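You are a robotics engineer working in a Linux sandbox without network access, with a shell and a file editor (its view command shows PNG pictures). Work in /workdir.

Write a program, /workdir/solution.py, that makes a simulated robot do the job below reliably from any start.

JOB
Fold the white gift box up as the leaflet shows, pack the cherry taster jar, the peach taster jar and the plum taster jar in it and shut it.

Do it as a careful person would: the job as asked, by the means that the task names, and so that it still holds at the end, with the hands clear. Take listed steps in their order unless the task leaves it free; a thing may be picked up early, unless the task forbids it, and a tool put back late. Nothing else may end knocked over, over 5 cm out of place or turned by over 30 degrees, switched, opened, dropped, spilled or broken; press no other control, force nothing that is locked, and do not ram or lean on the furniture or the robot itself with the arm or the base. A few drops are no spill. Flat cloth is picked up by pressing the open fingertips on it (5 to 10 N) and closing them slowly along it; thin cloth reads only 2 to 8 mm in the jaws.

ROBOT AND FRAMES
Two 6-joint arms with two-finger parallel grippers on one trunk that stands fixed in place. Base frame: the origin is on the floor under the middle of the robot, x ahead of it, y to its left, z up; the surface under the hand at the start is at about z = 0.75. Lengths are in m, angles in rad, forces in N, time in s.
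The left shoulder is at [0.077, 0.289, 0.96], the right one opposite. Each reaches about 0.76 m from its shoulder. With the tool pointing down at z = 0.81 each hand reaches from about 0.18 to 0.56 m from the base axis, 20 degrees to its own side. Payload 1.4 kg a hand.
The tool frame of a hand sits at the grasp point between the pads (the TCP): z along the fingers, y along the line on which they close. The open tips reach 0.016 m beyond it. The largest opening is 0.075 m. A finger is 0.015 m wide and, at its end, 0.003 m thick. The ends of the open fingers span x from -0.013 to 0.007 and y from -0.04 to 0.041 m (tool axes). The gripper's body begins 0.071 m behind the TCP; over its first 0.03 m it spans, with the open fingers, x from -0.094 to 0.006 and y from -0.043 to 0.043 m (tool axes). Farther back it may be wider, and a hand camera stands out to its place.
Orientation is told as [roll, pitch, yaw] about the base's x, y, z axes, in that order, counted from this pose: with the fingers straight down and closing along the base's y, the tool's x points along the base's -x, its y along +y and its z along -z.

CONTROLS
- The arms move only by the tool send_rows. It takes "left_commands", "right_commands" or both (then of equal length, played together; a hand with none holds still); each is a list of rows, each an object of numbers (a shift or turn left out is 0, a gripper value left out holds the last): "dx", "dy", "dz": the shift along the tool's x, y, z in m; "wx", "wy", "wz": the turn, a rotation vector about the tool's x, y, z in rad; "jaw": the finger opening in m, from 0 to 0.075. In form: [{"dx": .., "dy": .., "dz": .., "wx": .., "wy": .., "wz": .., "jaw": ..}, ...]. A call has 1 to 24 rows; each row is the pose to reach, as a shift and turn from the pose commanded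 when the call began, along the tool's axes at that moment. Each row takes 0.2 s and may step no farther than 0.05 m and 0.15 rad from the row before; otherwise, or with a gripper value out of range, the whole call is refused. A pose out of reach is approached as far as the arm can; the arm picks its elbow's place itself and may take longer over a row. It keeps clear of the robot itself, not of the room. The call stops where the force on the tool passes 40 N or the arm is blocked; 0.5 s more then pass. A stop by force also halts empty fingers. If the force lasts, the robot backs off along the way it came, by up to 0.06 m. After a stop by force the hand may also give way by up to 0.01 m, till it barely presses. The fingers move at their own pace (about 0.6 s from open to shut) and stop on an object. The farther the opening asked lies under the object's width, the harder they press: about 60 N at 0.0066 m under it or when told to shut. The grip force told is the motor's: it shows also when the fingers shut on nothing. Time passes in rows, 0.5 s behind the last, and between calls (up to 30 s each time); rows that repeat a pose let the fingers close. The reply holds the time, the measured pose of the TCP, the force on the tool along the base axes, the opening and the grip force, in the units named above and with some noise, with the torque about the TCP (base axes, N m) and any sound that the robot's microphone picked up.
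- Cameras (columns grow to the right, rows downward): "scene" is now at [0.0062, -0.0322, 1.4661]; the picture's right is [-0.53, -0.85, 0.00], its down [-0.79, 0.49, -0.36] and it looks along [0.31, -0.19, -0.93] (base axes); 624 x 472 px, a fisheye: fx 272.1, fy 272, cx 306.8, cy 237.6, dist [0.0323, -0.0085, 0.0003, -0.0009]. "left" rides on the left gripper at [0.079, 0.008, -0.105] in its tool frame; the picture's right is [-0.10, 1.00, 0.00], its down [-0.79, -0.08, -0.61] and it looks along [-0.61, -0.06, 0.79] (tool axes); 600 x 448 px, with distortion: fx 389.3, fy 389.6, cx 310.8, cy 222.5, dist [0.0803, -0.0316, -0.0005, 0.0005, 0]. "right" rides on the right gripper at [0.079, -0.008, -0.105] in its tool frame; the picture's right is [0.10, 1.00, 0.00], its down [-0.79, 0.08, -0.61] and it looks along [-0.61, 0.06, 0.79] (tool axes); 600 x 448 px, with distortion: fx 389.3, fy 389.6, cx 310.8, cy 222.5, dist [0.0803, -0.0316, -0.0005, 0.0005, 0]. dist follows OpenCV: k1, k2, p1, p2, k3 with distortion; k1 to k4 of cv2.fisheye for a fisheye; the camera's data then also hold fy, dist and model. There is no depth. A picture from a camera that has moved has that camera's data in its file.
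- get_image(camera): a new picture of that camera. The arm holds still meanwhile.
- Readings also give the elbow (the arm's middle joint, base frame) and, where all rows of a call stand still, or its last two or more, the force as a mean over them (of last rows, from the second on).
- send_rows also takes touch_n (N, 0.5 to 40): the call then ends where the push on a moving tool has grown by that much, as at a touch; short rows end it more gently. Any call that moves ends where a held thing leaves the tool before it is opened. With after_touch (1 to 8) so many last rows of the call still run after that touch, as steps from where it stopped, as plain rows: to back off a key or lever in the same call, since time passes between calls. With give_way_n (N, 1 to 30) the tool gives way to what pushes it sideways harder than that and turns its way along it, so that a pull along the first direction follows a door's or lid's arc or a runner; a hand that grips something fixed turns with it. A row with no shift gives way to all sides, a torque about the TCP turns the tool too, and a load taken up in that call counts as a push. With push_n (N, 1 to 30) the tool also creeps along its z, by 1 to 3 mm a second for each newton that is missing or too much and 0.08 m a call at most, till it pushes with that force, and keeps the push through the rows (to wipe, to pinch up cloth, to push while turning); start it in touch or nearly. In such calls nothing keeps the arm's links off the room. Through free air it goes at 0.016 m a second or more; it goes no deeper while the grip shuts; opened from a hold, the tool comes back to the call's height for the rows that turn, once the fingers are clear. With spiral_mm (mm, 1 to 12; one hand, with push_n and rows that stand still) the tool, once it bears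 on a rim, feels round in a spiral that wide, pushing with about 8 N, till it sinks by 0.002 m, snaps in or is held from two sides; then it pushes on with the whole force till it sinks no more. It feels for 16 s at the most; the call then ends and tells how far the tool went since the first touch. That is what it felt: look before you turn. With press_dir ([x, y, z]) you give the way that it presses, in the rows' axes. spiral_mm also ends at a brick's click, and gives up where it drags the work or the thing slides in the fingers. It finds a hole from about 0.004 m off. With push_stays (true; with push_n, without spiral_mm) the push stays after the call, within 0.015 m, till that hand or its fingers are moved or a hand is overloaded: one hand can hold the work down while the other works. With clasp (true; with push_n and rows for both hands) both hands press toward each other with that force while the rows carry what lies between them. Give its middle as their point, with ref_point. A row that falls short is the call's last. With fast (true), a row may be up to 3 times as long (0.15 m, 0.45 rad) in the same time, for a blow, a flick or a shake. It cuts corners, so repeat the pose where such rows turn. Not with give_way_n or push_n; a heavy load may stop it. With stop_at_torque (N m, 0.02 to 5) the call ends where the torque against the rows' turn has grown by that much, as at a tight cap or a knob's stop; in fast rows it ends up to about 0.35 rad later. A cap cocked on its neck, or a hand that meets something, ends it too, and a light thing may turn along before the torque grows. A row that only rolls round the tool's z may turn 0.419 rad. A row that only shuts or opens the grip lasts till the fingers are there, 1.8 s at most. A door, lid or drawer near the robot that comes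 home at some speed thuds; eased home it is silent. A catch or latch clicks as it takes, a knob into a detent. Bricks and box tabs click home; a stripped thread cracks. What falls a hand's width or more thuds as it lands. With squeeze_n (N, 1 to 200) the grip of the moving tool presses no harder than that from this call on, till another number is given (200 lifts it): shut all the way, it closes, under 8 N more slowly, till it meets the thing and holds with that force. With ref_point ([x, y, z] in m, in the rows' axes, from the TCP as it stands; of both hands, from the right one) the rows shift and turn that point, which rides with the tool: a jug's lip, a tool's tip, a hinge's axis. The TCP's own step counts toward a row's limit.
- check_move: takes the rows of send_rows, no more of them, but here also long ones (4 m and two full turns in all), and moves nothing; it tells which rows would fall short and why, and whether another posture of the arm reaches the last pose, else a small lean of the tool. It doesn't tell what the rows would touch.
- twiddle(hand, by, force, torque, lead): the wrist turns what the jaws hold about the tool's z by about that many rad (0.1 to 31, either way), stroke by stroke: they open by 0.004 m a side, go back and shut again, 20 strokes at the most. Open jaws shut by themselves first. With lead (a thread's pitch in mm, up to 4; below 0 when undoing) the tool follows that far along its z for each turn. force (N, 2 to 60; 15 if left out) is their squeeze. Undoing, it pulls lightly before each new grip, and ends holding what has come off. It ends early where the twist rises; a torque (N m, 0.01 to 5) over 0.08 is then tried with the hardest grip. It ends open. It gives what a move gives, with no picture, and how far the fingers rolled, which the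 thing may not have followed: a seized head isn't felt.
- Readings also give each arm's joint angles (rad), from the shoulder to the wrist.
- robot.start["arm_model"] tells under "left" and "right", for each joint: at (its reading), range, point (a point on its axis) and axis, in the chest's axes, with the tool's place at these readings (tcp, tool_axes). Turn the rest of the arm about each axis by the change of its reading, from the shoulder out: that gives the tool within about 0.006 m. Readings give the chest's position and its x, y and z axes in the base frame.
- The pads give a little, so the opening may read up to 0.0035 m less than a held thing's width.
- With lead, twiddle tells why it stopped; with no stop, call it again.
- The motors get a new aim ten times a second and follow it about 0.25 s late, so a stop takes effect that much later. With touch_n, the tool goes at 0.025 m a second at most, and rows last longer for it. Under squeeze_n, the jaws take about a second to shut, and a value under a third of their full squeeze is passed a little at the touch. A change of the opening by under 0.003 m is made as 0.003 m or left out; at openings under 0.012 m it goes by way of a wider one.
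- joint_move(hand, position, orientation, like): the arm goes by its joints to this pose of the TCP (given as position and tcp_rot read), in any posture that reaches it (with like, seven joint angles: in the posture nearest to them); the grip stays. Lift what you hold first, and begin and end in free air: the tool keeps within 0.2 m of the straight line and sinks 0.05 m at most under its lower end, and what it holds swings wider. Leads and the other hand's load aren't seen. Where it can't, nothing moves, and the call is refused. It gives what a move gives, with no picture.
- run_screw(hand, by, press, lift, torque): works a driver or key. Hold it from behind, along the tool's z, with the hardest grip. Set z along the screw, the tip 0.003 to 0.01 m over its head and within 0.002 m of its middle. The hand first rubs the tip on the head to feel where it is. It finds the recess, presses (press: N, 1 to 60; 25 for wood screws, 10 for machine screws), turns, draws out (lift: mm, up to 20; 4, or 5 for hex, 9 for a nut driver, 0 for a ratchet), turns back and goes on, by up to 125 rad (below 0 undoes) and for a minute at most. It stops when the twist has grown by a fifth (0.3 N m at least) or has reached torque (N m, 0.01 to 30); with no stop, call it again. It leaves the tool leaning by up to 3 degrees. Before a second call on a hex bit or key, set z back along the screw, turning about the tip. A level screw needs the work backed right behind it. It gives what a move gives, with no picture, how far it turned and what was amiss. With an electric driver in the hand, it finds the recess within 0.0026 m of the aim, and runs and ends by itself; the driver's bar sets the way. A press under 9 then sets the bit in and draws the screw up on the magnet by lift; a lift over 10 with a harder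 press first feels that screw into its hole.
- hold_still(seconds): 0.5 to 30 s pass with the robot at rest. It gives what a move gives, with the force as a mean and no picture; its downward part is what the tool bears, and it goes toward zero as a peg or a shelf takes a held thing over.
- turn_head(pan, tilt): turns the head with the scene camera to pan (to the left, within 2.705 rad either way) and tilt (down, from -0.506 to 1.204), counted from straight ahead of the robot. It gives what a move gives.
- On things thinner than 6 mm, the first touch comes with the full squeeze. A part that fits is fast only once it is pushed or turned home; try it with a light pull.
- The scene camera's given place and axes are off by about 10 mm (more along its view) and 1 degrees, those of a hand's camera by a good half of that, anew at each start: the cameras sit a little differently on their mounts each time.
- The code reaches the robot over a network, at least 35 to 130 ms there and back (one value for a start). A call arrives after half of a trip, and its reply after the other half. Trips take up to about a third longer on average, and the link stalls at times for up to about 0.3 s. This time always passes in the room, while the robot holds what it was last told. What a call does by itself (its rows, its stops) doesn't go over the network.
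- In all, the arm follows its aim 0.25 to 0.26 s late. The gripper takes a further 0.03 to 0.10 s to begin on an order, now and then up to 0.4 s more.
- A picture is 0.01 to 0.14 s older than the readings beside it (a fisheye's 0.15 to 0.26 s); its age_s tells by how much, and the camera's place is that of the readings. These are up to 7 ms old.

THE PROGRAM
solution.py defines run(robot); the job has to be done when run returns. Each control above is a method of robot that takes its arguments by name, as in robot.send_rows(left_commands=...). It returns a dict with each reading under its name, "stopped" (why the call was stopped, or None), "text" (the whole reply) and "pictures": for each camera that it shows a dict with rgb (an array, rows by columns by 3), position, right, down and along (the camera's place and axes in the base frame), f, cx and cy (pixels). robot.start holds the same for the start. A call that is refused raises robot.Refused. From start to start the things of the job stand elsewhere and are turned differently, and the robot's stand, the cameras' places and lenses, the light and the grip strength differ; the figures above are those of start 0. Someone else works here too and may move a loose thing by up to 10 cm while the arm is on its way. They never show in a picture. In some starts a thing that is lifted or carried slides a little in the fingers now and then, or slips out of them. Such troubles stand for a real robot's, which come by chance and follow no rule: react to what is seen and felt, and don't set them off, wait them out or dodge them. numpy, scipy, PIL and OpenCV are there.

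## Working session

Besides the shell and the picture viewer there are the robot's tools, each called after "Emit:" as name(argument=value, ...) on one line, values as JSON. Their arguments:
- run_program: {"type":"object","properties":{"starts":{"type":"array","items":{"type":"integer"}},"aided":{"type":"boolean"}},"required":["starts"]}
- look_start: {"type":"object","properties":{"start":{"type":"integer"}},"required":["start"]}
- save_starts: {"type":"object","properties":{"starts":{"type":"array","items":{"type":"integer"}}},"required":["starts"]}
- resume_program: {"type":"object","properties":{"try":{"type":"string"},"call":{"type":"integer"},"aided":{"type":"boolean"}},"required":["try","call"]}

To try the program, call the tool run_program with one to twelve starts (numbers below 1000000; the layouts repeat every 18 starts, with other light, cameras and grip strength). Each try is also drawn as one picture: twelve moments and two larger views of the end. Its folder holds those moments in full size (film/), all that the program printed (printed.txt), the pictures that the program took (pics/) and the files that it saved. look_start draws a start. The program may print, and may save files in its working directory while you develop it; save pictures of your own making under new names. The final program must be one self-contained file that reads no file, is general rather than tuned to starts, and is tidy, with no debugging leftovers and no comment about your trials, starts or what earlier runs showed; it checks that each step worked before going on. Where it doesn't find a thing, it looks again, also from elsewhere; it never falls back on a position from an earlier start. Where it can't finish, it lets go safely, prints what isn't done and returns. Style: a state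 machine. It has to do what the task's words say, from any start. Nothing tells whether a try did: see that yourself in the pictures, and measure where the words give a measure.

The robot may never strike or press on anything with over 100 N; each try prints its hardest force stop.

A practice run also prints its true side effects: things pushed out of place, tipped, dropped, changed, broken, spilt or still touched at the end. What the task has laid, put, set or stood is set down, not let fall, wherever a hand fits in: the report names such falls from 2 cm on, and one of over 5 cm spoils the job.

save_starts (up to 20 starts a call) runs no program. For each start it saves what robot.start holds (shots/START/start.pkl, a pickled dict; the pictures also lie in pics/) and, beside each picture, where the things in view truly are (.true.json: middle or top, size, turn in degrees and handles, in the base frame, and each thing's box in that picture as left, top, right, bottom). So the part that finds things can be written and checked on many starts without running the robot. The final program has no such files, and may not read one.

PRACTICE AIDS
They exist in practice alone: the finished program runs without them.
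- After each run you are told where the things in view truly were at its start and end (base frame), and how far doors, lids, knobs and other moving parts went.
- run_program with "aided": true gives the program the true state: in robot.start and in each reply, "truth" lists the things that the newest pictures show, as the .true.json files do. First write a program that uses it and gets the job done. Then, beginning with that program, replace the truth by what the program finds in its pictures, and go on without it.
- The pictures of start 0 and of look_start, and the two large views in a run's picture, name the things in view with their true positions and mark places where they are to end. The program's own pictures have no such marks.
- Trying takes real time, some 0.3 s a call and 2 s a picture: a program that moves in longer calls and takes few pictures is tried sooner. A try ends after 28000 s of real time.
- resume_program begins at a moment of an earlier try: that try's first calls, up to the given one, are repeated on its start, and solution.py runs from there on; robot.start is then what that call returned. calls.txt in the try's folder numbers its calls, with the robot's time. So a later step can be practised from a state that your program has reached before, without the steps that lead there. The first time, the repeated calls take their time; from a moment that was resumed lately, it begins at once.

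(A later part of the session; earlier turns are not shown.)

```bash
cd /workdir; ls; ls runs | tail -30; wc -l src/*.py tools/*.py exp/*.py; cat mk.sh; cat src/kin.py src/cam.py
```

```text
__pycache__
exp
last.sh
mk.sh
pics
runs
shots
solution.py
src
start0
tools
view
002_start1
003_start1
004_start16
005_start16
006_start16
007_start14
008_start10
009_start14
010_start1
011_start1
012_start1
013_start1
014_start15
015_start14
016_start14
017_start15
018_start15
019_start15
020_start1
020_start14
020_start15
020_start2
   56 src/cam.py
   57 src/dbg.py
  109 src/geo.py
  113 src/kin.py
  120 src/rig0.py
  149 src/track.py
   20 tools/common.py
   20 tools/montage.py
   54 tools/outline.py
   11 tools/plan_view.py
   30 exp/e1.py
   37 exp/e10.py
   27 exp/e11.py
   39 exp/e2.py
   28 exp/e3.py
   38 exp/e4.py
   40 exp/e5.py
   35 exp/e6.py
   52 exp/e7.py
   38 exp/e8.py
   47 exp/e9.py
 1120 total
#!/bin/bash
cd /workdir; cat src/kin.py src/cam.py src/geo.py src/track.py src/rig0.py src/dbg.py "$@" > solution.py; python3 -m py_compile solution.py
import numpy as np
import cv2
from scipy.spatial.transform import Rotation as Rot

DOWN = np.diag([-1.0, 1.0, -1.0])
EX, EY, EZ = np.eye(3)


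def unit(v):
    v = np.asarray(v, float)
    return v / np.linalg.norm(v)


def turn(vec):
    return cv2.Rodrigues(np.asarray(vec, float))[0]


def rotvec(R):
    return Rot.from_matrix(R).as_rotvec()


def pose(R, p):
    T = np.eye(4)
    T[:3, :3], T[:3, 3] = R, p
    return T


def inv(T):
    return pose(T[:3, :3].T, -T[:3, :3].T @ T[:3, 3])


def apply(T, pts):
    return np.asarray(pts, float) @ T[:3, :3].T + T[:3, 3]


def from_rpy(rpy):
    return Rot.from_euler("xyz", rpy).as_matrix() @ DOWN


def to_rpy(R):
    return Rot.from_matrix(R @ DOWN).as_euler("xyz")


def between(A, B, t):
    R = A[:3, :3] @ turn(t * rotvec(A[:3, :3].T @ B[:3, :3]))
    return pose(R, (1 - t) * A[:3, 3] + t * B[:3, 3])


def wrap(a):
    return (a + np.pi) % (2 * np.pi) - np.pi


class Chain:
    """Kinematics of one arm in the base frame: a yaw joint, three pitch joints, a side bend and a roll."""
    LIVE = [0, 1, 3, 4, 5, 6]

    def __init__(self, start, side):
        m = start["arm_model"][side]
        chest = pose(np.array(start["chest axes"]).T, start["chest position"])
        self.at = np.array(m["at"])[self.LIVE]
        self.lo, self.hi = np.array(m["range"])[self.LIVE].T
        self.point = P = apply(chest, np.array(m["point"])[self.LIVE])
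        self.axis = np.array([unit(chest[:3, :3] @ m["axis"][i]) for i in self.LIVE])
        self.tool = chest @ pose(Rot.from_matrix(np.array(m["tool_axes"]).T).as_matrix(), m["tcp"])
        wrist = P[5] + self.axis[5] * ((P[4] - P[5]) @ self.axis[5])
        self.wrist = apply(inv(self.tool), wrist)
        self.shoulder = np.linalg.norm(P[1, :2] - P[0, :2]), P[1, 2]
        self.links = [np.linalg.norm(d) for d in (P[2] - P[1], P[3] - P[2], wrist - P[3])]
        self.zero = self.angles(self.tool)[0]
        self.sign = np.array([np.sign(self.angles(self.forward(self.at + d)[0])[0][i] - self.zero[i])
                              for i, d in enumerate(0.02 * np.eye(6))])

    def forward(self, q):
        """Tool pose, and a point and the direction of each joint's axis."""
        R, p = np.eye(3), np.zeros(3)
        points, axes = np.empty((6, 3)), np.empty((6, 3))
        for i in range(6):
            points[i], axes[i] = R @ self.point[i] + p, R @ self.axis[i]
            R = R @ turn(self.axis[i] * (q[i] - self.at[i]))
            p = points[i] - R @ self.point[i]
        return pose(R, p) @ self.tool, points, axes

    def jacobian(self, q):
        T, points, axes = self.forward(q)
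        return np.vstack([np.cross(axes, T[:3, 3] - points).T, axes.T])

    def angles(self, T):
        """Geometric joint angles for one pose or a stack of poses, and the length of reach left over."""
        R = T[..., :3, :3]
        W = T[..., :3, 3] + R @ self.wrist
        dx, dy = W[..., 0] - self.point[0, 0], W[..., 1] - self.point[0, 1]
        yaw = np.arctan2(dy, dx)
        c, s = np.cos(yaw), np.sin(yaw)
        out = R[..., 0, :] * c[..., None] + R[..., 1, :] * s[..., None]
        side = R[..., 1, :] * c[..., None] - R[..., 0, :] * s[..., None]
        dip = np.arctan2(-R[..., 2, 2], out[..., 2])
        upper, fore, hand = self.links
        r = np.hypot(dx, dy) - hand * np.cos(dip) - self.shoulder[0]
        z = W[..., 2] + hand * np.sin(dip) - self.shoulder[1]
        span, aim = np.hypot(r, z), np.arctan2(-z, r)
        first = aim - np.arccos(np.clip((upper ** 2 + span ** 2 - fore ** 2) / (2 * upper * span), -1, 1))
        second = aim + np.arccos(np.clip((fore ** 2 + span ** 2 - upper ** 2) / (2 * fore * span), -1, 1))
        u = -out * np.sin(dip)[..., None] - R[..., 2, :] * np.cos(dip)[..., None]
        g = [yaw, first, second - first, dip - second, np.arcsin(np.clip(side[..., 2], -1, 1)),
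             np.arctan2(u[..., 1], u[..., 0])]
        return np.stack(g, -1), upper + fore - span

    def inverse(self, T):
        """Joint angles for the poses T and their least distance to a joint's end (negative: out of reach)."""
        g, spare = self.angles(np.asarray(T))
        middle = (self.lo + self.hi) / 2
        q = middle + wrap(self.at + self.sign * (g - self.zero) - middle)
        return q, np.minimum(np.minimum(q - self.lo, self.hi - q).min(-1), 10 * spare - 0.05)


class View:
    """A picture with its camera model."""

    def __init__(self, pic):
        self.rgb = pic["rgb"]
        R = np.array([pic["right"], pic["down"], pic["along"]], float).T
        self.T = pose(Rot.from_matrix(R).as_matrix(), pic["position"])
        self.f = np.array([pic["f"], pic.get("fy", pic["f"])], float)
        self.c = np.array([pic["cx"], pic["cy"]], float)
        self.k = np.r_[pic.get("dist", []), np.zeros(5)][:5]
        self.fisheye = pic.get("model") == "fisheye"
        self.size = np.array(self.rgb.shape[1::-1])

    def pixels(self, P):
        """Pixels of points given in the camera's own frame."""
        k = self.k
        if self.fisheye:
            r = np.hypot(P[..., 0], P[..., 1]) + 1e-12
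            a = np.arctan2(r, P[..., 2])
            s = a * a
            xy = P[..., :2] * (a * (1 + s * (k[0] + s * (k[1] + s * (k[2] + s * k[3])))) / r)[..., None]
        else:
            xy = P[..., :2] / np.maximum(P[..., 2:], 1e-3)
            x, y = xy[..., 0], xy[..., 1]
            s = np.minimum(x * x + y * y, 1.5)
            g = 1 + s * (k[0] + s * (k[1] + s * k[4]))
            xy = np.stack([x * g + 2 * k[2] * x * y + k[3] * (s + 2 * x * x),
                           y * g + k[2] * (s + 2 * y * y) + 2 * k[3] * x * y], -1)
        return xy * self.f + self.c

    def project(self, pts, T=None):
        return self.pixels(apply(inv(self.T if T is None else T), pts))

    def rays(self, px):
        """Unit rays through pixels, in the camera's own frame."""
        px = np.asarray(px, float).reshape(-1, 1, 2)
        K = np.array([[self.f[0], 0, self.c[0]], [0, self.f[1], self.c[1]], [0, 0, 1]])
        if self.fisheye:
            xy = cv2.fisheye.undistortPoints(px, K, self.k[:4].copy())
        else:
            xy = cv2.undistortPoints(px, K, self.k)
        d = np.c_[xy.reshape(-1, 2), np.ones(len(px))]
        return d / np.linalg.norm(d, axis=1, keepdims=True)

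    def on_level(self, px, z, T=None):
        """Where the rays through pixels meet the level z."""
        T = self.T if T is None else T
        d = self.rays(px) @ T[:3, :3].T
        return T[:3, 3] + d * ((z - T[2, 3]) / d[:, 2])[:, None]

    def sample(self, pts, img=None, T=None):
        """The picture's values at a 2-d array of points."""
        px = self.project(pts, T).astype(np.float32)
        return cv2.remap(self.rgb if img is None else img, px[..., 0], px[..., 1], cv2.INTER_LINEAR)
```

```bash
cd /workdir; cat src/geo.py src/track.py
```

```text
MM = 0.001
TABLE = 0.75
CARD = 3 * MM


class Panel:
    """One panel of the flat blank: its outline, and the crease that joins it to its parent."""

    def __init__(self, name, parent, pivot, out, outline, creases):
        self.name, self.parent = name, parent
        self.pivot = np.r_[np.array(pivot) * MM, CARD / 2]
        self.out = np.r_[out, 0.0]
        self.axis = np.cross(self.out, EZ)
        self.outline = np.array(outline, float) * MM
        self.creases = creases
        hull = cv2.convexHull(self.outline.astype(np.float32))[:, 0].astype(float)
        along = np.roll(hull, -1, 0) - hull
        self.normals = np.c_[along[:, 1], -along[:, 0]] / np.linalg.norm(along, axis=1, keepdims=True)
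        self.offsets = (self.normals * hull).sum(1)

    def beyond(self, pts):
        """How far points of the flat frame lie outside the outline."""
        return (pts[..., :2] @ self.normals.T - self.offsets).max(-1)


def make_panels():
    """The mailer's blank; x runs along the front wall, y toward the lid, sizes in millimetres."""
    def both(half):
        return half + [(-x, y) for x, y in half[::-1]]

    def flip(outline, sx, sy=1):
        return [(sx * x, sy * y) for x, y in outline]

    ear = [(90.5, 54.3), (133, 54.3), (137.2, 58.5), (137.2, 94.4), (112.3, 108.7), (90.5, 110.3)]
    wing = [(82.5, 114.5), (90, 116), (99, 119.5), (108, 125.3), (117, 133.5), (125, 143.5), (133.7, 156.5),
            (133.7, 186.8), (82.5, 205)]
    inner = [(160.8, -48.7), (219.8, -45.7), (219.8, -9), (222.8, -9), (222.8, 9), (219.8, 9), (219.8, 45.7), (160.8, 48.7)]
    notch = [(90.5, -51.5), (90.5, -112.4), (10.5, -112.4), (7.4, -105), (0.1, -101.9)]
    tuck = [(77.4, 211.4), (77.4, 245.5), (74.6, 256), (66.9, 263.7), (56.4, 266.5)]
    panels = [Panel("floor", None, (0, 0), (1, 0), both([(93.3, -51.5), (93.3, 51.5)]), (0, 1, 2, 3)),
              Panel("front", "floor", (0, -51.5), (0, -1), both(notch), (0, 8, 9)),
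              Panel("back", "floor", (0, 51.5), (0, 1), both([(90.5, 51.5), (90.5, 112.4)]), (0, 1, 2, 3)),
              Panel("lid", "back", (0, 112.4), (0, 1), both([(82.5, 112.4), (82.5, 211.4)]), (0, 1, 2, 3)),
              Panel("tuck", "lid", (0, 211.4), (0, 1), both(tuck), (9,))]
    for s in (1, -1):
        out = (s, 0)
        panels += [
            Panel(("front ear", s), "front", (89.6 * s, 0), out, flip(ear, s, -1), (5,)),
            Panel(("back ear", s), "back", (89.6 * s, 0), out, flip(ear, s), (5,)),
            Panel(("wing", s), "lid", (81.6 * s, 0), out, flip(wing, s), (8,)),
            Panel(("outer", s), "floor", (93.3 * s, 0), out,
                  flip([(93.3, -52.8), (154.3, -52.8), (154.3, 52.8), (93.3, 52.8)], s), (1, 3)),
            Panel(("top", s), ("outer", s), (154.3 * s, 0), out,
                  flip([(154.3, -49), (160.8, -49), (160.8, 49), (154.3, 49)], s), (1, 3)),
            Panel(("inner", s), ("top", s), (160.8 * s, 0), out, flip(inner, s), (7,))]
    return panels


PANELS = make_panels()
INDEX = {p.name: i for i, p in enumerate(PANELS)}


class Box:
    """The pose of the box's floor and the angle of every crease."""

    def __init__(self, T, angles=None):
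        self.T = T
        self.angles = np.zeros(len(PANELS)) if angles is None else np.array(angles, float)

    def __getitem__(self, name):
        return np.degrees(self.angles[INDEX[name]])

    def folded(self, changes, T=None):
        box = Box(self.T if T is None else T, self.angles)
        for name, degrees in changes.items():
            box.angles[INDEX[name]] = np.radians(degrees)
        return box

    def frames(self):
        """For each panel, the transform from the flat blank to the base frame."""
        frames = [self.T]
        for p, a in zip(PANELS[1:], self.angles[1:]):
            R = turn(p.axis * a)
            frames.append(frames[INDEX[p.parent]] @ pose(R, p.pivot - R @ p.pivot))
        return np.array(frames)

    def distances(self, pts):
        """Distance of points from each panel, along a new last axis."""
        out = []
        for p, F in zip(PANELS, self.frames()):
            flat = (pts - F[:3, 3]) @ F[:3, :3]
            out.append(np.hypot(np.maximum(p.beyond(flat), 0), flat[..., 2] - CARD / 2) - CARD / 2)
        return np.stack(out, -1)


FINGER = np.array([(-3.5, 13.5, 2), (3.5, 13.5, 2), (-9, 6, 2.5), (3.5, 6, 2.5), (-17, -3, 3), (-7, -3, 3), (3, -3, 3),
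                   (-26, -13, 4), (-12, -13, 4), (2, -13, 4), (-36, -24, 6), (-18, -24, 6), (0, -24, 6),
                   (-54, -37, 8), (-36, -37, 8), (-19, -37, 8), (-2, -37, 8),
                   (-80, -52, 11), (-56, -52, 11), (-30, -52, 11), (-5, -52, 11)]) * MM
BODY = np.array([(x, y, z, 20) for x in (-75, -44, -13) for y in (-25, 0, 25) for z in (-72, -88)]
                + [(-44, 0, -120, 34), (-44, 0, -160, 36), (15, 0, -100, 12), (45, 0, -108, 12), (82, 0, -110, 22)]) * MM


def hand_balls(jaw):
    """Balls (x, y, z, radius) that fill a hand, in its tool frame."""
    x, z, r = FINGER.T
    return np.vstack([np.c_[x, s * (jaw / 2 + r), z, r] for s in (1, -1)] + [BODY])


def edge_samples(step=5 * MM):
    """Points along the panels' outlines: panel, place, outward normal and whether the edge is cut."""
    rows = []
    for k, p in enumerate(PANELS):
        corners = p.outline
        sense = np.sign(cv2.contourArea(corners.astype(np.float32), True))
        for i, (a, b) in enumerate(zip(corners, np.roll(corners, -1, 0))):
            length = np.linalg.norm(b - a)
            n = int(length / step + 0.2)
            for t in (np.arange(n) + 0.5) / max(n, 1):
                rows.append((k, *(a + t * (b - a)), *(sense * np.array([b[1] - a[1], a[0] - b[0]]) / length), i not in p.creases))
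    rows = np.array(rows, float)
    return rows[:, 0].astype(int), rows[:, 1:3], rows[:, 3:5], rows[:, 5] > 0


def lineage():
    """Which creases move which panel."""
    moves = np.zeros((len(PANELS), len(PANELS)), bool)
    for k, p in enumerate(PANELS[1:], 1):
        moves[k] = moves[INDEX[p.parent]]
        moves[k, k] = True
    return moves


EDGE_PANEL, EDGE_POINT, EDGE_NORMAL, EDGE_CUT = edge_samples()
MOVES = lineage()


def first_hit(frames, eye, pts):
    """For rays from the eye through points: the nearest panel met, and how far along (1 is at the point)."""
    nearest, which = np.full(len(pts), np.inf), np.full(len(pts), -1)
    for k, (p, F) in enumerate(zip(PANELS, frames)):
        origin, rays = (eye - F[:3, 3]) @ F[:3, :3], (pts - eye) @ F[:3, :3]
        level = CARD if origin[2] > CARD / 2 else 0.0
        t = (level - origin[2]) / np.where(abs(rays[:, 2]) < 1e-9, 1e-9, rays[:, 2])
        hit = (t > 0) & (t < nearest) & (p.beyond(origin + rays * t[:, None]) < 0)
        nearest[hit], which[hit] = t[hit], k
    return nearest, which


def visible_edges(box, view, T):
    """The edge points that a camera at T should show: panel, place, outward direction, and contrast class."""
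    frames = box.frames()
    eye = T[:3, 3]
    R, p = frames[EDGE_PANEL, :3, :3], frames[EDGE_PANEL, :3, 3]
    height = ((eye - p) * R[:, :, 2]).sum(1) - CARD / 2
    X = np.einsum("nij,nj->ni", R, np.c_[EDGE_POINT, CARD * (height > 0)]) + p
    N = np.einsum("nij,nj->ni", R[:, :, :2], EDGE_NORMAL)
    to_eye = eye - X
    distance = np.linalg.norm(to_eye, axis=1)
    px = view.project(X, T)
    ok = (px > 4).all(1) & (px < view.size - 5).all(1) & (to_eye @ T[:3, 2] < -0.5 * distance * (not view.fisheye) - 0.02)
    ok[ok] = first_hit(frames, eye, X[ok] - N[ok] * 0.3 * MM)[0] > 1 - 2.5 * MM / distance[ok]
    k, X, N, cut, distance, height = EDGE_PANEL[ok], X[ok], N[ok], EDGE_CUT[ok], distance[ok], height[ok]
    facing = ((eye - X) * N).sum(1) / distance
    sideways = N + (X - eye) / distance[:, None] * facing[:, None]
    sideways /= np.linalg.norm(sideways, axis=1, keepdims=True) + 1e-9
    behind = first_hit(frames, eye, X + sideways * 2.5 * MM)[1]
    broad = abs(height) / distance > 0.15
    strong = broad & ((behind < 0) | (cut & (facing > 0.3)))
    return k[strong], X[strong], N[strong], np.cross(frames[k[strong], :3, 2], N[strong])


class Sight:
    """A picture made ready for finding the card's edges."""

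    def __init__(self, view):
        self.view = view
        rgb = cv2.GaussianBlur(view.rgb.astype(np.float32), (0, 0), 0.7)
        self.pale = np.log(rgb[..., 2] + 12)
        dark = (view.rgb.max(2) < 70).astype(np.uint8)
        dark = cv2.erode(cv2.dilate(dark, np.ones((3, 3))), np.ones((9, 9)))
        self.hidden = cv2.dilate(dark, np.ones((15, 15))).astype(np.float32)

    def profiles(self, px, normals, offsets):
        """How much each place along the normals looks like the end of a white face."""
        at = (px[:, None] + normals[:, None] * offsets[:, None]).astype(np.float32)
        step = normals[:, None].astype(np.float32) * 0.8
        grab = lambda img, p: cv2.remap(img, p[..., 0], p[..., 1], cv2.INTER_LINEAR, borderMode=cv2.BORDER_REPLICATE)
        drop = grab(self.pale, at - step) - grab(self.pale, at + step)
        peak = (drop >= np.roll(drop, 1, 1)) & (drop > np.roll(drop, -1, 1))
        peak[:, [0, -1]] = False
        return np.clip((drop - 0.05) / 0.15, 0, 1) * peak * (grab(self.hidden, at) < 0.5)


def skew_rows(G, X):
    """Rows of the Jacobian for a small turn about the origin and a shift."""
    return np.c_[np.cross(X, G), G]


def fit(box, sights, cameras, pose_sd, angle_sd, camera_sd, reach=(24, 12, 6, 3, 2)):
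    """Fit the box and the cameras' poses to the edges in some pictures, each held to its prior by a spread."""
    n = len(PANELS)
    sd = np.r_[pose_sd, angle_sd, np.concatenate(camera_sd)] + 1e-7
    x = np.zeros(len(sd))
    centre = box.T[:3, 3]

    def state(x):
        moved = Box(pose(turn(x[:3]) @ box.T[:3, :3], centre + x[3:6]), box.angles + x[6:6 + n])
        return moved, [pose(turn(c[:3]) @ T[:3, :3], T[:3, 3] + c[3:]) for T, c in zip(cameras, x[6 + n:].reshape(-1, 6))]

    for span in reach:
        now, eyes = state(x)
        frames = now.frames()
        pivots = np.array([apply(F, p.pivot) for F, p in zip(frames, PANELS)])
        axes = np.array([F[:3, :3] @ p.axis for F, p in zip(frames, PANELS)])
        offsets = np.arange(-2 * span - 1, 2 * span + 1.1, 0.25 if span < 4 else 0.5)
        rows, votes, panels = [], [], []
        for i, (sight, T) in enumerate(zip(sights, eyes)):
            k, X, N, along = visible_edges(now, sight.view, T)
            if not len(k):
                continue
            px = sight.view.project(X, T)
            D = np.stack([sight.view.project(X + e * 1e-4, T) - px for e in np.eye(3)], -1) / 1e-4
            tangent = np.einsum("nij,nj->ni", D, along)
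            normals = np.c_[tangent[:, 1], -tangent[:, 0]] / (np.linalg.norm(tangent, axis=1, keepdims=True) + 1e-9)
            G = np.einsum("ni,nij->nj", normals, D)
            sign = np.sign((G * N).sum(1))[:, None]
            normals, G = normals * sign, G * sign
            J = np.zeros((len(k), len(x)))
            J[:, :6] = skew_rows(G, X - now.T[:3, 3])
            J[:, 6:6 + n] = (np.cross(axes[None], X[:, None] - pivots[None]) * G[:, None]).sum(2) * MOVES[k]
            J[:, 6 + n + 6 * i:12 + n + 6 * i] = -skew_rows(G, X - T[:3, 3])
            seen = sight.hidden[px[:, 1].astype(int), px[:, 0].astype(int)] < 0.5
            rows.append(J[seen] * sd)
            votes.append(sight.profiles(px, normals, offsets)[seen])
            panels.append(k[seen])
        if not rows:
            return None
        J, V, k = np.vstack(rows), np.vstack(votes), np.concatenate(panels)
        step = np.zeros(len(x))
        for width in span * np.array([1, 1, 0.8, 0.6, 0.5, 0.4, 0.4]):
            w = V * np.exp(-0.5 * ((offsets - (J @ step)[:, None]) / width) ** 2)
            total = w.sum(1)
            weight = total / (total + 0.15) / (1.5 ** 2 + width ** 2)
            H = (J.T * weight) @ J + np.eye(len(x))
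            step = np.linalg.solve(H, J.T @ (weight * (w @ offsets) / (total + 1e-9)) - x / sd)
        x = x + step * sd
    now, eyes = state(x)
    matched = total > 0.3
    return Fit(now, eyes, np.sqrt(np.diag(np.linalg.inv(H))) * sd, np.bincount(k, minlength=n), np.bincount(k[matched], minlength=n))


class Fit:
    def __init__(self, box, cameras, sd, expected, found):
        self.box, self.cameras, self.sd, self.expected, self.found = box, cameras, sd, expected, found
        self.share = found.sum() / max(expected.sum(), 1)
```

```bash
cd /workdir; cat src/rig0.py src/dbg.py tools/common.py exp/e11.py exp/e8.py
```

```text
SIDES = ("left", "right")
TIP = 0.016


class Hand:
    def __init__(self, start, side):
        self.side = side
        self.chain = Chain(start, side)
        self.read(start)
        self.aim = self.now.copy()
        self.jaw = self.gap

    def read(self, r):
        s = self.side
        self.now = pose(from_rpy(r[s + "_tcp_rot"]), r[s + "_position"])
        self.force = np.array(r.get(s + "_mean force", r[s + "_ft_force"]))
        self.torque = np.array(r[s + "_ft_torque"])
        self.gap = r[s + "_finger_gap"]
        self.grip = r[s + "_finger_force"]
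        self.q = np.array(r[s + "_joint angles"])[Chain.LIVE]


class Rig:
    def __init__(self, robot):
        self.robot = robot
        self.hands = {s: Hand(robot.start, s) for s in SIDES}
        self.left, self.right = self.hands["left"], self.hands["right"]
        self.last = robot.start

    def take(self, r):
        self.last = r
        for h in self.hands.values():
            h.read(r)
        return r

    def jump(self, h, T):
        r = self.robot.joint_move(hand=h.side, position=[float(v) for v in T[:3, 3]],
                                  orientation=[float(v) for v in to_rpy(T[:3, :3])])
        h.aim = T.copy()
        return self.take(r)

    def rows(self, plan, **opts):
        """plan: hand -> list of (pose, jaw), at most 24."""
        args = {}
        for h, steps in plan.items():
            back = inv(h.aim)
            rows = []
            for T, jaw in steps:
                D = back @ T
                row = dict(zip(("dx", "dy", "dz", "wx", "wy", "wz"), map(float, np.r_[D[:3, 3], rotvec(D[:3, :3])])))
                if jaw is not None:
                    row["jaw"] = h.jaw = float(jaw)
                rows.append(row)
            args[h.side + "_commands"] = rows
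        r = self.take(self.robot.send_rows(**args, **opts))
        for h, steps in plan.items():
            h.aim = h.now.copy() if r["stopped"] else steps[-1][0].copy()
        return r

    def go(self, h, way, jaw=None, speed=0.12, spin=0.6, rest=0, **opts):
        way = [way] if isinstance(way, np.ndarray) and way.ndim == 2 else list(way)
        pts = [h.aim] + way
        cost = [max(np.linalg.norm(b[:3, 3] - a[:3, 3]) / (0.2 * speed),
                    np.linalg.norm(rotvec(a[:3, :3].T @ b[:3, :3])) / (0.2 * spin), 1e-6) for a, b in zip(pts, pts[1:])]
        s = np.r_[0, np.cumsum(cost)]
        n = max(1, int(np.ceil(s[-1])))
        steps = []
        for t in np.linspace(0, s[-1], n + 1)[1:]:
            i = min(np.searchsorted(s, t) - 1, len(cost) - 1)
            steps.append((between(pts[i], pts[i + 1], (t - s[i]) / cost[i]), jaw))
        steps += [steps[-1]] * rest
        m = h.chain.inverse(np.array([T for T, _ in steps]))[1].min()
        if m < 0.03:
            print('!! margin', h.side, round(m, 2))
        for i in range(0, len(steps), 24):
            r = self.rows({h: steps[i:i + 24]}, **opts)
            if r["stopped"]:
                break
        return r

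    def look(self, camera):
        r = self.robot.get_image(camera=camera)
        self.lastpic = r
        return View(r["pictures"][camera])


def frame(z, x_hint):
    z = unit(z)
    y = unit(np.cross(z, x_hint))
    return np.array([np.cross(y, z), y, z]).T


def at(R, p, point=(0, 0, TIP)):
    return pose(R, np.asarray(p, float) - R @ np.asarray(point, float))


def shifted(T, d):
    return pose(T[:3, :3], T[:3, 3] + d)


STIFF = np.array([80.0, 80, 80, 10, 10, 10])


def pressed(h, T, F, point=(0, 0, TIP)):
    """The aim that makes the soft arm push with force F while the tool stands at T."""
    q = h.chain.inverse(T)[0]
    J = h.chain.jacobian(q)
    tau = J.T @ np.r_[F, np.cross(T[:3, :3] @ point, F)]
    return h.chain.forward(q + tau / STIFF)[0] @ inv(h.chain.forward(q)[0]) @ T


def push_of(h):
    """The force that the tip exerts, from how far the joints trail their aims."""
    q = h.chain.inverse(h.now)[0]
    J = h.chain.jacobian(q)
    Jp = J[:3] + np.cross(J[3:].T, h.now[:3, 2] * TIP).T
    w = 1 / np.array([0.6, 0.8, 0.6, 0.1, 0.1, 0.1])
    return np.linalg.lstsq(Jp.T * w[:, None], STIFF * (h.chain.inverse(h.aim)[0] - q) * w, rcond=None)[0]


np.set_printoptions(precision=3, suppress=True, linewidth=220)
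SHORT = {'front wall': 'F', 'back wall': 'B', 'lid': 'LID', 'tuck flap': 'TK'}
for _s, _l in (('left', 'l'), ('right', 'r')):
    SHORT.update({_s + ' front ear': _l + 'fe', _s + ' back ear': _l + 'be', _s + ' outer wall': _l + 'O', _s + ' wall top': _l + 'T', _s + ' inner wall': _l + 'I', _s + ' lid wing': _l + 'W'})
TRUE = {}


def truth(r):
    cur = {}
    tr = r.get('truth') or []
    for t in (tr['things'] if isinstance(tr, dict) else tr):
        n = t['name'].replace('white gift box', '').strip()
        cur[SHORT.get(n, n or 'box')] = t
    TRUE.update(cur)
    return cur


def angles(r):
    cur = truth(r)
    b = cur.get('box')
    s = ' '.join('%s=%d' % (k, cur[k]['now']) for k in SHORT.values() if k in cur and abs(cur[k]['now']) > 0.9)
    return s + (' box(%.3f %.3f %.3f y%d t%d)' % (*b['centre'], b['yaw'], b['tilt']) if b else '')


def true_box():
    b = TRUE['box']
    return pose(turn([0, 0, np.radians(b['yaw'])]), [b['centre'][0], b['centre'][1], 0.75])


def note(rig, tag, h=None, B=None):
    r = rig.last
    s = ''
    if h is not None:
        Bi = np.eye(4) if B is None else inv(B)
        s = 'tip %s push %s F %s' % (np.round(apply(Bi @ h.now, [0, 0, TIP]) * 1000, 1), np.round(Bi[:3, :3] @ push_of(h), 1), np.round(-Bi[:3, :3] @ h.force).astype(int))
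    extra = [l for l in r['text'].split('\n') if l and not l.startswith(('stops so', 'left_', 'right_', 'clock', 'chest', 'head', 'left joints', 'right joints'))]
    a = angles(r)
    box = a[a.find(' box('):]
    if box == TRUE.get('lastbox'):
        a = a[:a.find(' box(')]
    TRUE['lastbox'] = box
    record(rig, tag)
    print('%5.1f %s %s | %s %s' % (r['clock'], tag, s, a, ' '.join(extra)[:260]))


LOG = []


def record(rig, tag=''):
    LOG.append(dict(tag=tag, clock=rig.last['clock'], truth=truth(rig.last), **{s: dict(aim=h.aim.copy(), now=h.now.copy(), q=h.q.copy(), F=h.force, M=h.torque, gap=h.gap, grip=h.grip) for s, h in rig.hands.items()}))


def dump():
    import pickle
    pickle.dump(LOG, open('log.pkl', 'wb'))
import sys,pickle,json,glob,os
for _f in ('kin','cam','geo','track'): exec(open(f'/workdir/src/{_f}.py').read())
np.set_printoptions(precision=3,suppress=True,linewidth=200)
def start(s): return pickle.load(open(f'/workdir/shots/{s}/start.pkl','rb'))
from PIL import Image
def loadpic(f):
    d=json.load(open(f.replace('.png','.json'))); d['rgb']=np.array(Image.open(f).convert('RGB')); return View(d)
def save(img,f='view/a.png'): Image.fromarray(img).save('/workdir/'+f)
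def tile(ims,cols=3,scale=1):
    h=max(i.shape[0] for i in ims); w=max(i.shape[1] for i in ims); cols=min(cols,len(ims))
    M=np.zeros((h*((len(ims)+cols-1)//cols),w*cols,3),np.uint8)
    for i,im in enumerate(ims): M[h*(i//cols):h*(i//cols)+im.shape[0],w*(i%cols):w*(i%cols)+im.shape[1]]=im
    return M if scale==1 else cv2.resize(M,None,fx=scale,fy=scale,interpolation=cv2.INTER_AREA if scale<1 else cv2.INTER_CUBIC)
def overlay(v,box,T,im=None,col=(0,255,0),text=''):
    im=v.rgb.copy() if im is None else im
    k,X=visible_edges(box,v,T)[:2]
    if len(k):
        for p in v.project(X,T): cv2.circle(im,(int(round(p[0]*4)),int(round(p[1]*4))),4,col,-1,cv2.LINE_AA,2)
    cv2.putText(im,text,(3,14),0,0.5,(255,255,0),1)
    return im
def run(robot):
    import pickle
    rig=Rig(robot); L,R=rig.left,rig.right
    rig.take(robot.turn_head(pan=0.2,tilt=1.2))
    truth(robot.start); B=true_box()
    rng=np.random.default_rng(1); data=[]
    park={L:pose(from_rpy([0,0,0]),[0.24,0.45,0.98]),R:pose(from_rpy([0,0,0]),[0.24,-0.45,0.98])}
    for h in (R,L): rig.jump(h,park[h])
    data.append(dict(side='scene',view=rig.look('scene').__dict__))
    for h in (L,R):
        n=0
        while n<16:
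            z=unit([rng.uniform(-0.3,0.9),rng.uniform(-0.9,0.9),-1]); yaw=rng.uniform(-1.7,1.7)
            RR=frame(z,[-np.cos(yaw),-np.sin(yaw),0])
            T=at(RR,B[:3,3]+[rng.uniform(-.1,.12),rng.uniform(-.2,.2),rng.uniform(0.05,0.16)])
            b=hand_balls(0.075); X=apply(T,b[:,:3])
            if h.chain.inverse(T)[1]<0.1 or (X[:,2]-b[:,3]).min()<0.81 or (X[:,0]-b[:,3]).min()<0.18 or X[:,0].max()>0.58: continue
            eye=apply(T,[0.079,0,-0.105]); d=T[:3,:3]@[-0.45,0,0.89]; hit=apply(inv(B),eye+d*(0.75-eye[2])/d[2])
            if abs(hit[0])>0.2 or not -0.12<hit[1]<0.2: continue
            try: rig.jump(h,T)
            except robot.Refused as e: print(e); continue
            rig.go(h,T,jaw=[0.075,0.0,0.03,0.075][n%4],rest=2)
            v=rig.look(h.side); n+=1
            data.append(dict(side=h.side,view=v.__dict__,q=h.q.copy(),now=h.now.copy(),aim=h.aim.copy(),gap=h.gap))
        rig.jump(h,park[h])
    truth(rig.lastpic)
    pickle.dump(dict(B=B,B1=true_box(),data=data,start={k:v for k,v in robot.start.items() if k!='pictures'}),open('cal.pkl','wb'))
def run(robot):
    rig=Rig(robot); L,R=rig.left,rig.right
    rig.take(robot.turn_head(pan=0.6,tilt=1.2))
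    truth(robot.start)
    B=true_box(); Rb=B[:3,:3]
    P=lambda x,y,z: apply(B,np.array([x,y,z])/1000)
    rig.jump(L,pose(from_rpy([0,0,0]),[0.33,0.35,0.95]))
    RR=Rb@frame([-0.45,0.0,-1],[1,0,0])
    T=at(RR,P(65,-45,3))
    rig.jump(R,shifted(T,[0,0,0.08])); rig.go(R,shifted(T,[0,0,0.015]),jaw=0.07)
    rig.go(R,[T,pressed(R,T,[0,0,-18])],speed=0.05,rest=1)
    rig.go(R,pressed(R,R.now,[0,0,-22]),speed=0.05,rest=1); note(rig,'hold',R,B)
    for name,hinge,out,length,hint,tilt,N in (('ear',[-90,-76,1.5],[-1,0,0],47,[0,-1,0],10,10),):
        out=np.array(out,float); hinge=np.array(hinge); ax=Rb@np.cross(out,EZ)
        RL=Rb@frame(-out*np.tan(np.radians(tilt))-EZ,hint); jaw=0.04
        pt=np.array([0,-np.sign(RL[2,1])*jaw/2,TIP])
        rad=lambda a: Rb@(out*np.cos(np.radians(a))+EZ*np.sin(np.radians(a)))
        T=at(RL,P(*hinge)+rad(0)*(length+12)/1000-[0,0,0.0015],pt)
        rig.jump(L,shifted(T,[0,0,0.06])); rig.go(L,shifted(T,[0,0,0.02]),jaw=jaw); rig.look('scene')
        rig.go(L,[shifted(T,[0,0,0.01]),T,pressed(L,T,[0,0,-4],pt)],speed=0.04,rest=1); note(rig,'down',L,B)
        z=apply(L.now,pt)[2]
        E=P(*hinge)+rad(0)*length/1000; E[2]=z
        T=at(RL,E,pt)
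        rig.go(L,[pressed(L,T,-2*EZ-2*rad(0),pt),pressed(L,T,-2*EZ-N*rad(0),pt)],speed=0.03,rest=1); note(rig,'edge',L,B)
        E=apply(L.now,pt); H=E-rad(0)*length/1000; R1=L.now[:3,:3]
        arc=lambda a: pressed(L,at(RL,H+rad(a)*length/1000,pt),-N*rad(a)+1.5*rad(a+90),pt)
        for a in (0,20,30,40,50):
            rig.go(L,[arc(max(a-5,0)),arc(a)],speed=0.02,rest=1); note(rig,'lift %d'%a,L,B)
        rig.go(L,at(RL,H+rad(50)*(length+25)/1000,pt),speed=0.05,rest=2); note(rig,'off',L,B)
        RL=Rb@frame(-out*np.tan(np.radians(25))-EZ,hint)
        tip=lambda r,a:at(RL,H+rad(a)*r/1000)
        rig.go(L,[tip(length+30,30),tip(length+20,0)],speed=0.05,rest=1,jaw=0); note(rig,'low',L,B)
        for top in (50,75,100,130,160):
            rig.go(L,[tip(length-17,a) for a in np.linspace(0,top,8)],speed=0.06,rest=1); note(rig,'fold %d'%top,L,B)
            rig.go(L,[tip(length-17,a) for a in np.linspace(top,5,8)],speed=0.1,rest=1); note(rig,'off',L,B)
        rig.take(robot.hold_still(seconds=15)); note(rig,'later')
        rig.look('left')
    dump()
```

```bash
cd /workdir; ls view pics start0/pics shots/1 shots/1/pics; ls runs/020_start1 runs/020_start1/pics | head -60; cat shots/1/pics/*scene.true.json | head -c 5000
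```

```text
pics:

shots/1:
pics
start.pkl

shots/1/pics:
000_left.json
000_left.png
000_left.true.json
000_right.json
000_right.png
000_right.true.json
000_scene.json
000_scene.png
000_scene.true.json

start0/pics:
000_left.json
000_left.png
000_right.json
000_right.png
000_scene.json
000_scene.png

view:
a.png
b.png
scenes0.png
scenes1.png
scenes2.png
runs/020_start1:
cal.pkl
calls.txt
film
film.png
pics
printed.txt
solution.py

runs/020_start1/pics:
000_left.json
000_left.png
000_right.json
000_right.png
000_scene.json
000_scene.png
004_scene.json
004_scene.png
007_left.json
007_left.png
011_left.json
011_left.png
014_left.json
014_left.png
018_left.json
018_left.png
021_left.json
021_left.png
025_left.json
025_left.png
028_left.json
028_left.png
032_left.json
032_left.png
035_left.json
035_left.png
039_left.json
039_left.png
042_left.json
042_left.png
046_left.json
046_left.png
049_left.json
049_left.png
053_left.json
053_left.png
056_left.json
056_left.png
060_left.json
060_left.png
065_right.json
065_right.png
068_right.json
068_right.png
072_right.json
072_right.png
075_right.json
075_right.png
079_right.json
079_right.png
{"time_s": 0.0, "things": [{"name": "white gift box", "centre": [0.388, 0.21, 0.751], "size": [0.186, 0.103, 0.003], "yaw": -102.0, "tilt": 0, "foot_top_z": [0.75, 0.753], "box": [203, 199, 268, 239]}, {"name": "cherry taster jar", "centre": [0.422, -0.252, 0.773], "size": [0.042, 0.042, 0.038], "yaw": 51.0, "tilt": 0, "foot_top_z": [0.754, 0.792], "box": [377, 192, 393, 209]}, {"name": "white gift box inside", "top": [0.392, 0.209, 0.753], "size": [0.142, 0.076], "yaw": -102.0}, {"name": "peach taster jar", "centre": [0.359, -0.202, 0.773], "size": [0.042, 0.042, 0.038], "yaw": 51.0, "tilt": 0, "foot_top_z": [0.754, 0.792], "box": [365, 210, 381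, 229]}, {"name": "plum taster jar", "centre": [0.297, -0.152, 0.773], "size": [0.042, 0.042, 0.038], "yaw": 51.0, "tilt": 0, "foot_top_z": [0.754, 0.792], "box": [351, 230, 367, 249]}, {"name": "white gift box front wall", "centre": [0.308, 0.226, 0.751], "moves": "turns", "axis": [0.2, 0.98, 0.0], "pivot": [0.337, 0.22, 0.751], "now": 0.0, "shut_open": [90.0, 0.0], "box": [197, 229, 259, 258]}, {"name": "white gift box right front ear", "centre": [0.286, 0.116, 0.751], "handles": [[0.286, 0.098, 0.751]], "moves": "turns", "axis": [-0.98, 0.2, 0.0], "pivot": [0.288, 0.138, 0.751], "now": -0.0, "shut_open": [90.0, 0.0], "box": [254, 239, 274, 258]}, {"name": "white gift box right outer wall", "centre": [0.363, 0.088, 0.751], "moves": "turns", "axis": [-0.98, 0.2, 0.0], "pivot": [0.369, 0.118, 0.751], "now": -0.0, "shut_open": [90.0, 0.0], "box": [260, 207, 288, 243]}, {"name": "white gift box back wall", "centre": [0.468, 0.193, 0.751], "moves": "turns", "axis": [-0.2, -0.98, 0.0], "pivot": [0.438, 0.199, 0.751], "now": -0.0, "shut_open": [90.0, 0.0], "box": [213, 183, 272, 208]}, {"name": "white gift box right wall top", "centre": [0.356, 0.055, 0.751], "moves": "turns", "axis": [-0.98, 0.2, 0.0], "pivot": [0.356, 0.059, 0.751], "now": -0.0, "shut_open": [90.0, 0.0], "box": [280, 211, 289, 241]}, {"name": "white gift box right back ear", "centre": [0.444, 0.083, 0.751], "handles": [[0.437, 0.067, 0.751]], "moves": "turns", "axis": [-0.98, 0.2, 0.0], "pivot": [0.45, 0.105, 0.751], "now": 0.0, "shut_open": [90.0, 0.0], "box": [268, 191, 285, 209]}, {"name": "white gift box left front ear", "centre": [0.332, 0.336, 0.751], "handles": [[0.339, 0.352, 0.751]], "moves": "turns", "axis": [0.98, -0.2, 0.0], "pivot": [0.325, 0.314, 0.751], "now": -0.0, "shut_open": [90.0, 0.0],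 "box": [186, 228, 203, 246]}, {"name": "white gift box left outer wall", "centre": [0.413, 0.331, 0.751], "moves": "turns", "axis": [0.98, -0.2, 0.0], "pivot": [0.407, 0.301, 0.751], "now": -0.0, "shut_open": [90.0, 0.0], "box": [185, 198, 212, 229]}, {"name": "white gift box right inner wall", "centre": [0.349, 0.023, 0.751], "handles": [[0.344, 0.001, 0.751]], "moves": "turns", "axis": [-0.98, 0.2, 0.0], "pivot": [0.355, 0.052, 0.751], "now": -0.0, "shut_open": [90.0, 0.0], "box": [283, 212, 308, 244]}, {"name": "taster jar tray", "centre": [0.359, -0.202, 0.755], "size": [0.12, 0.26, 0.011], "yaw": 51.0, "tilt": 0, "foot_top_z": [0.75, 0.761], "box": [332, 183, 405, 267]}, {"name": "white gift box left back ear", "centre": [0.489, 0.303, 0.751], "handles": [[0.489, 0.321, 0.751]], "moves": "turns", "axis": [0.98, -0.2, 0.0], "pivot": [0.487, 0.281, 0.751], "now": 0.0, "shut_open": [90.0, 0.0], "box": [201, 184, 219, 199]}]}
```

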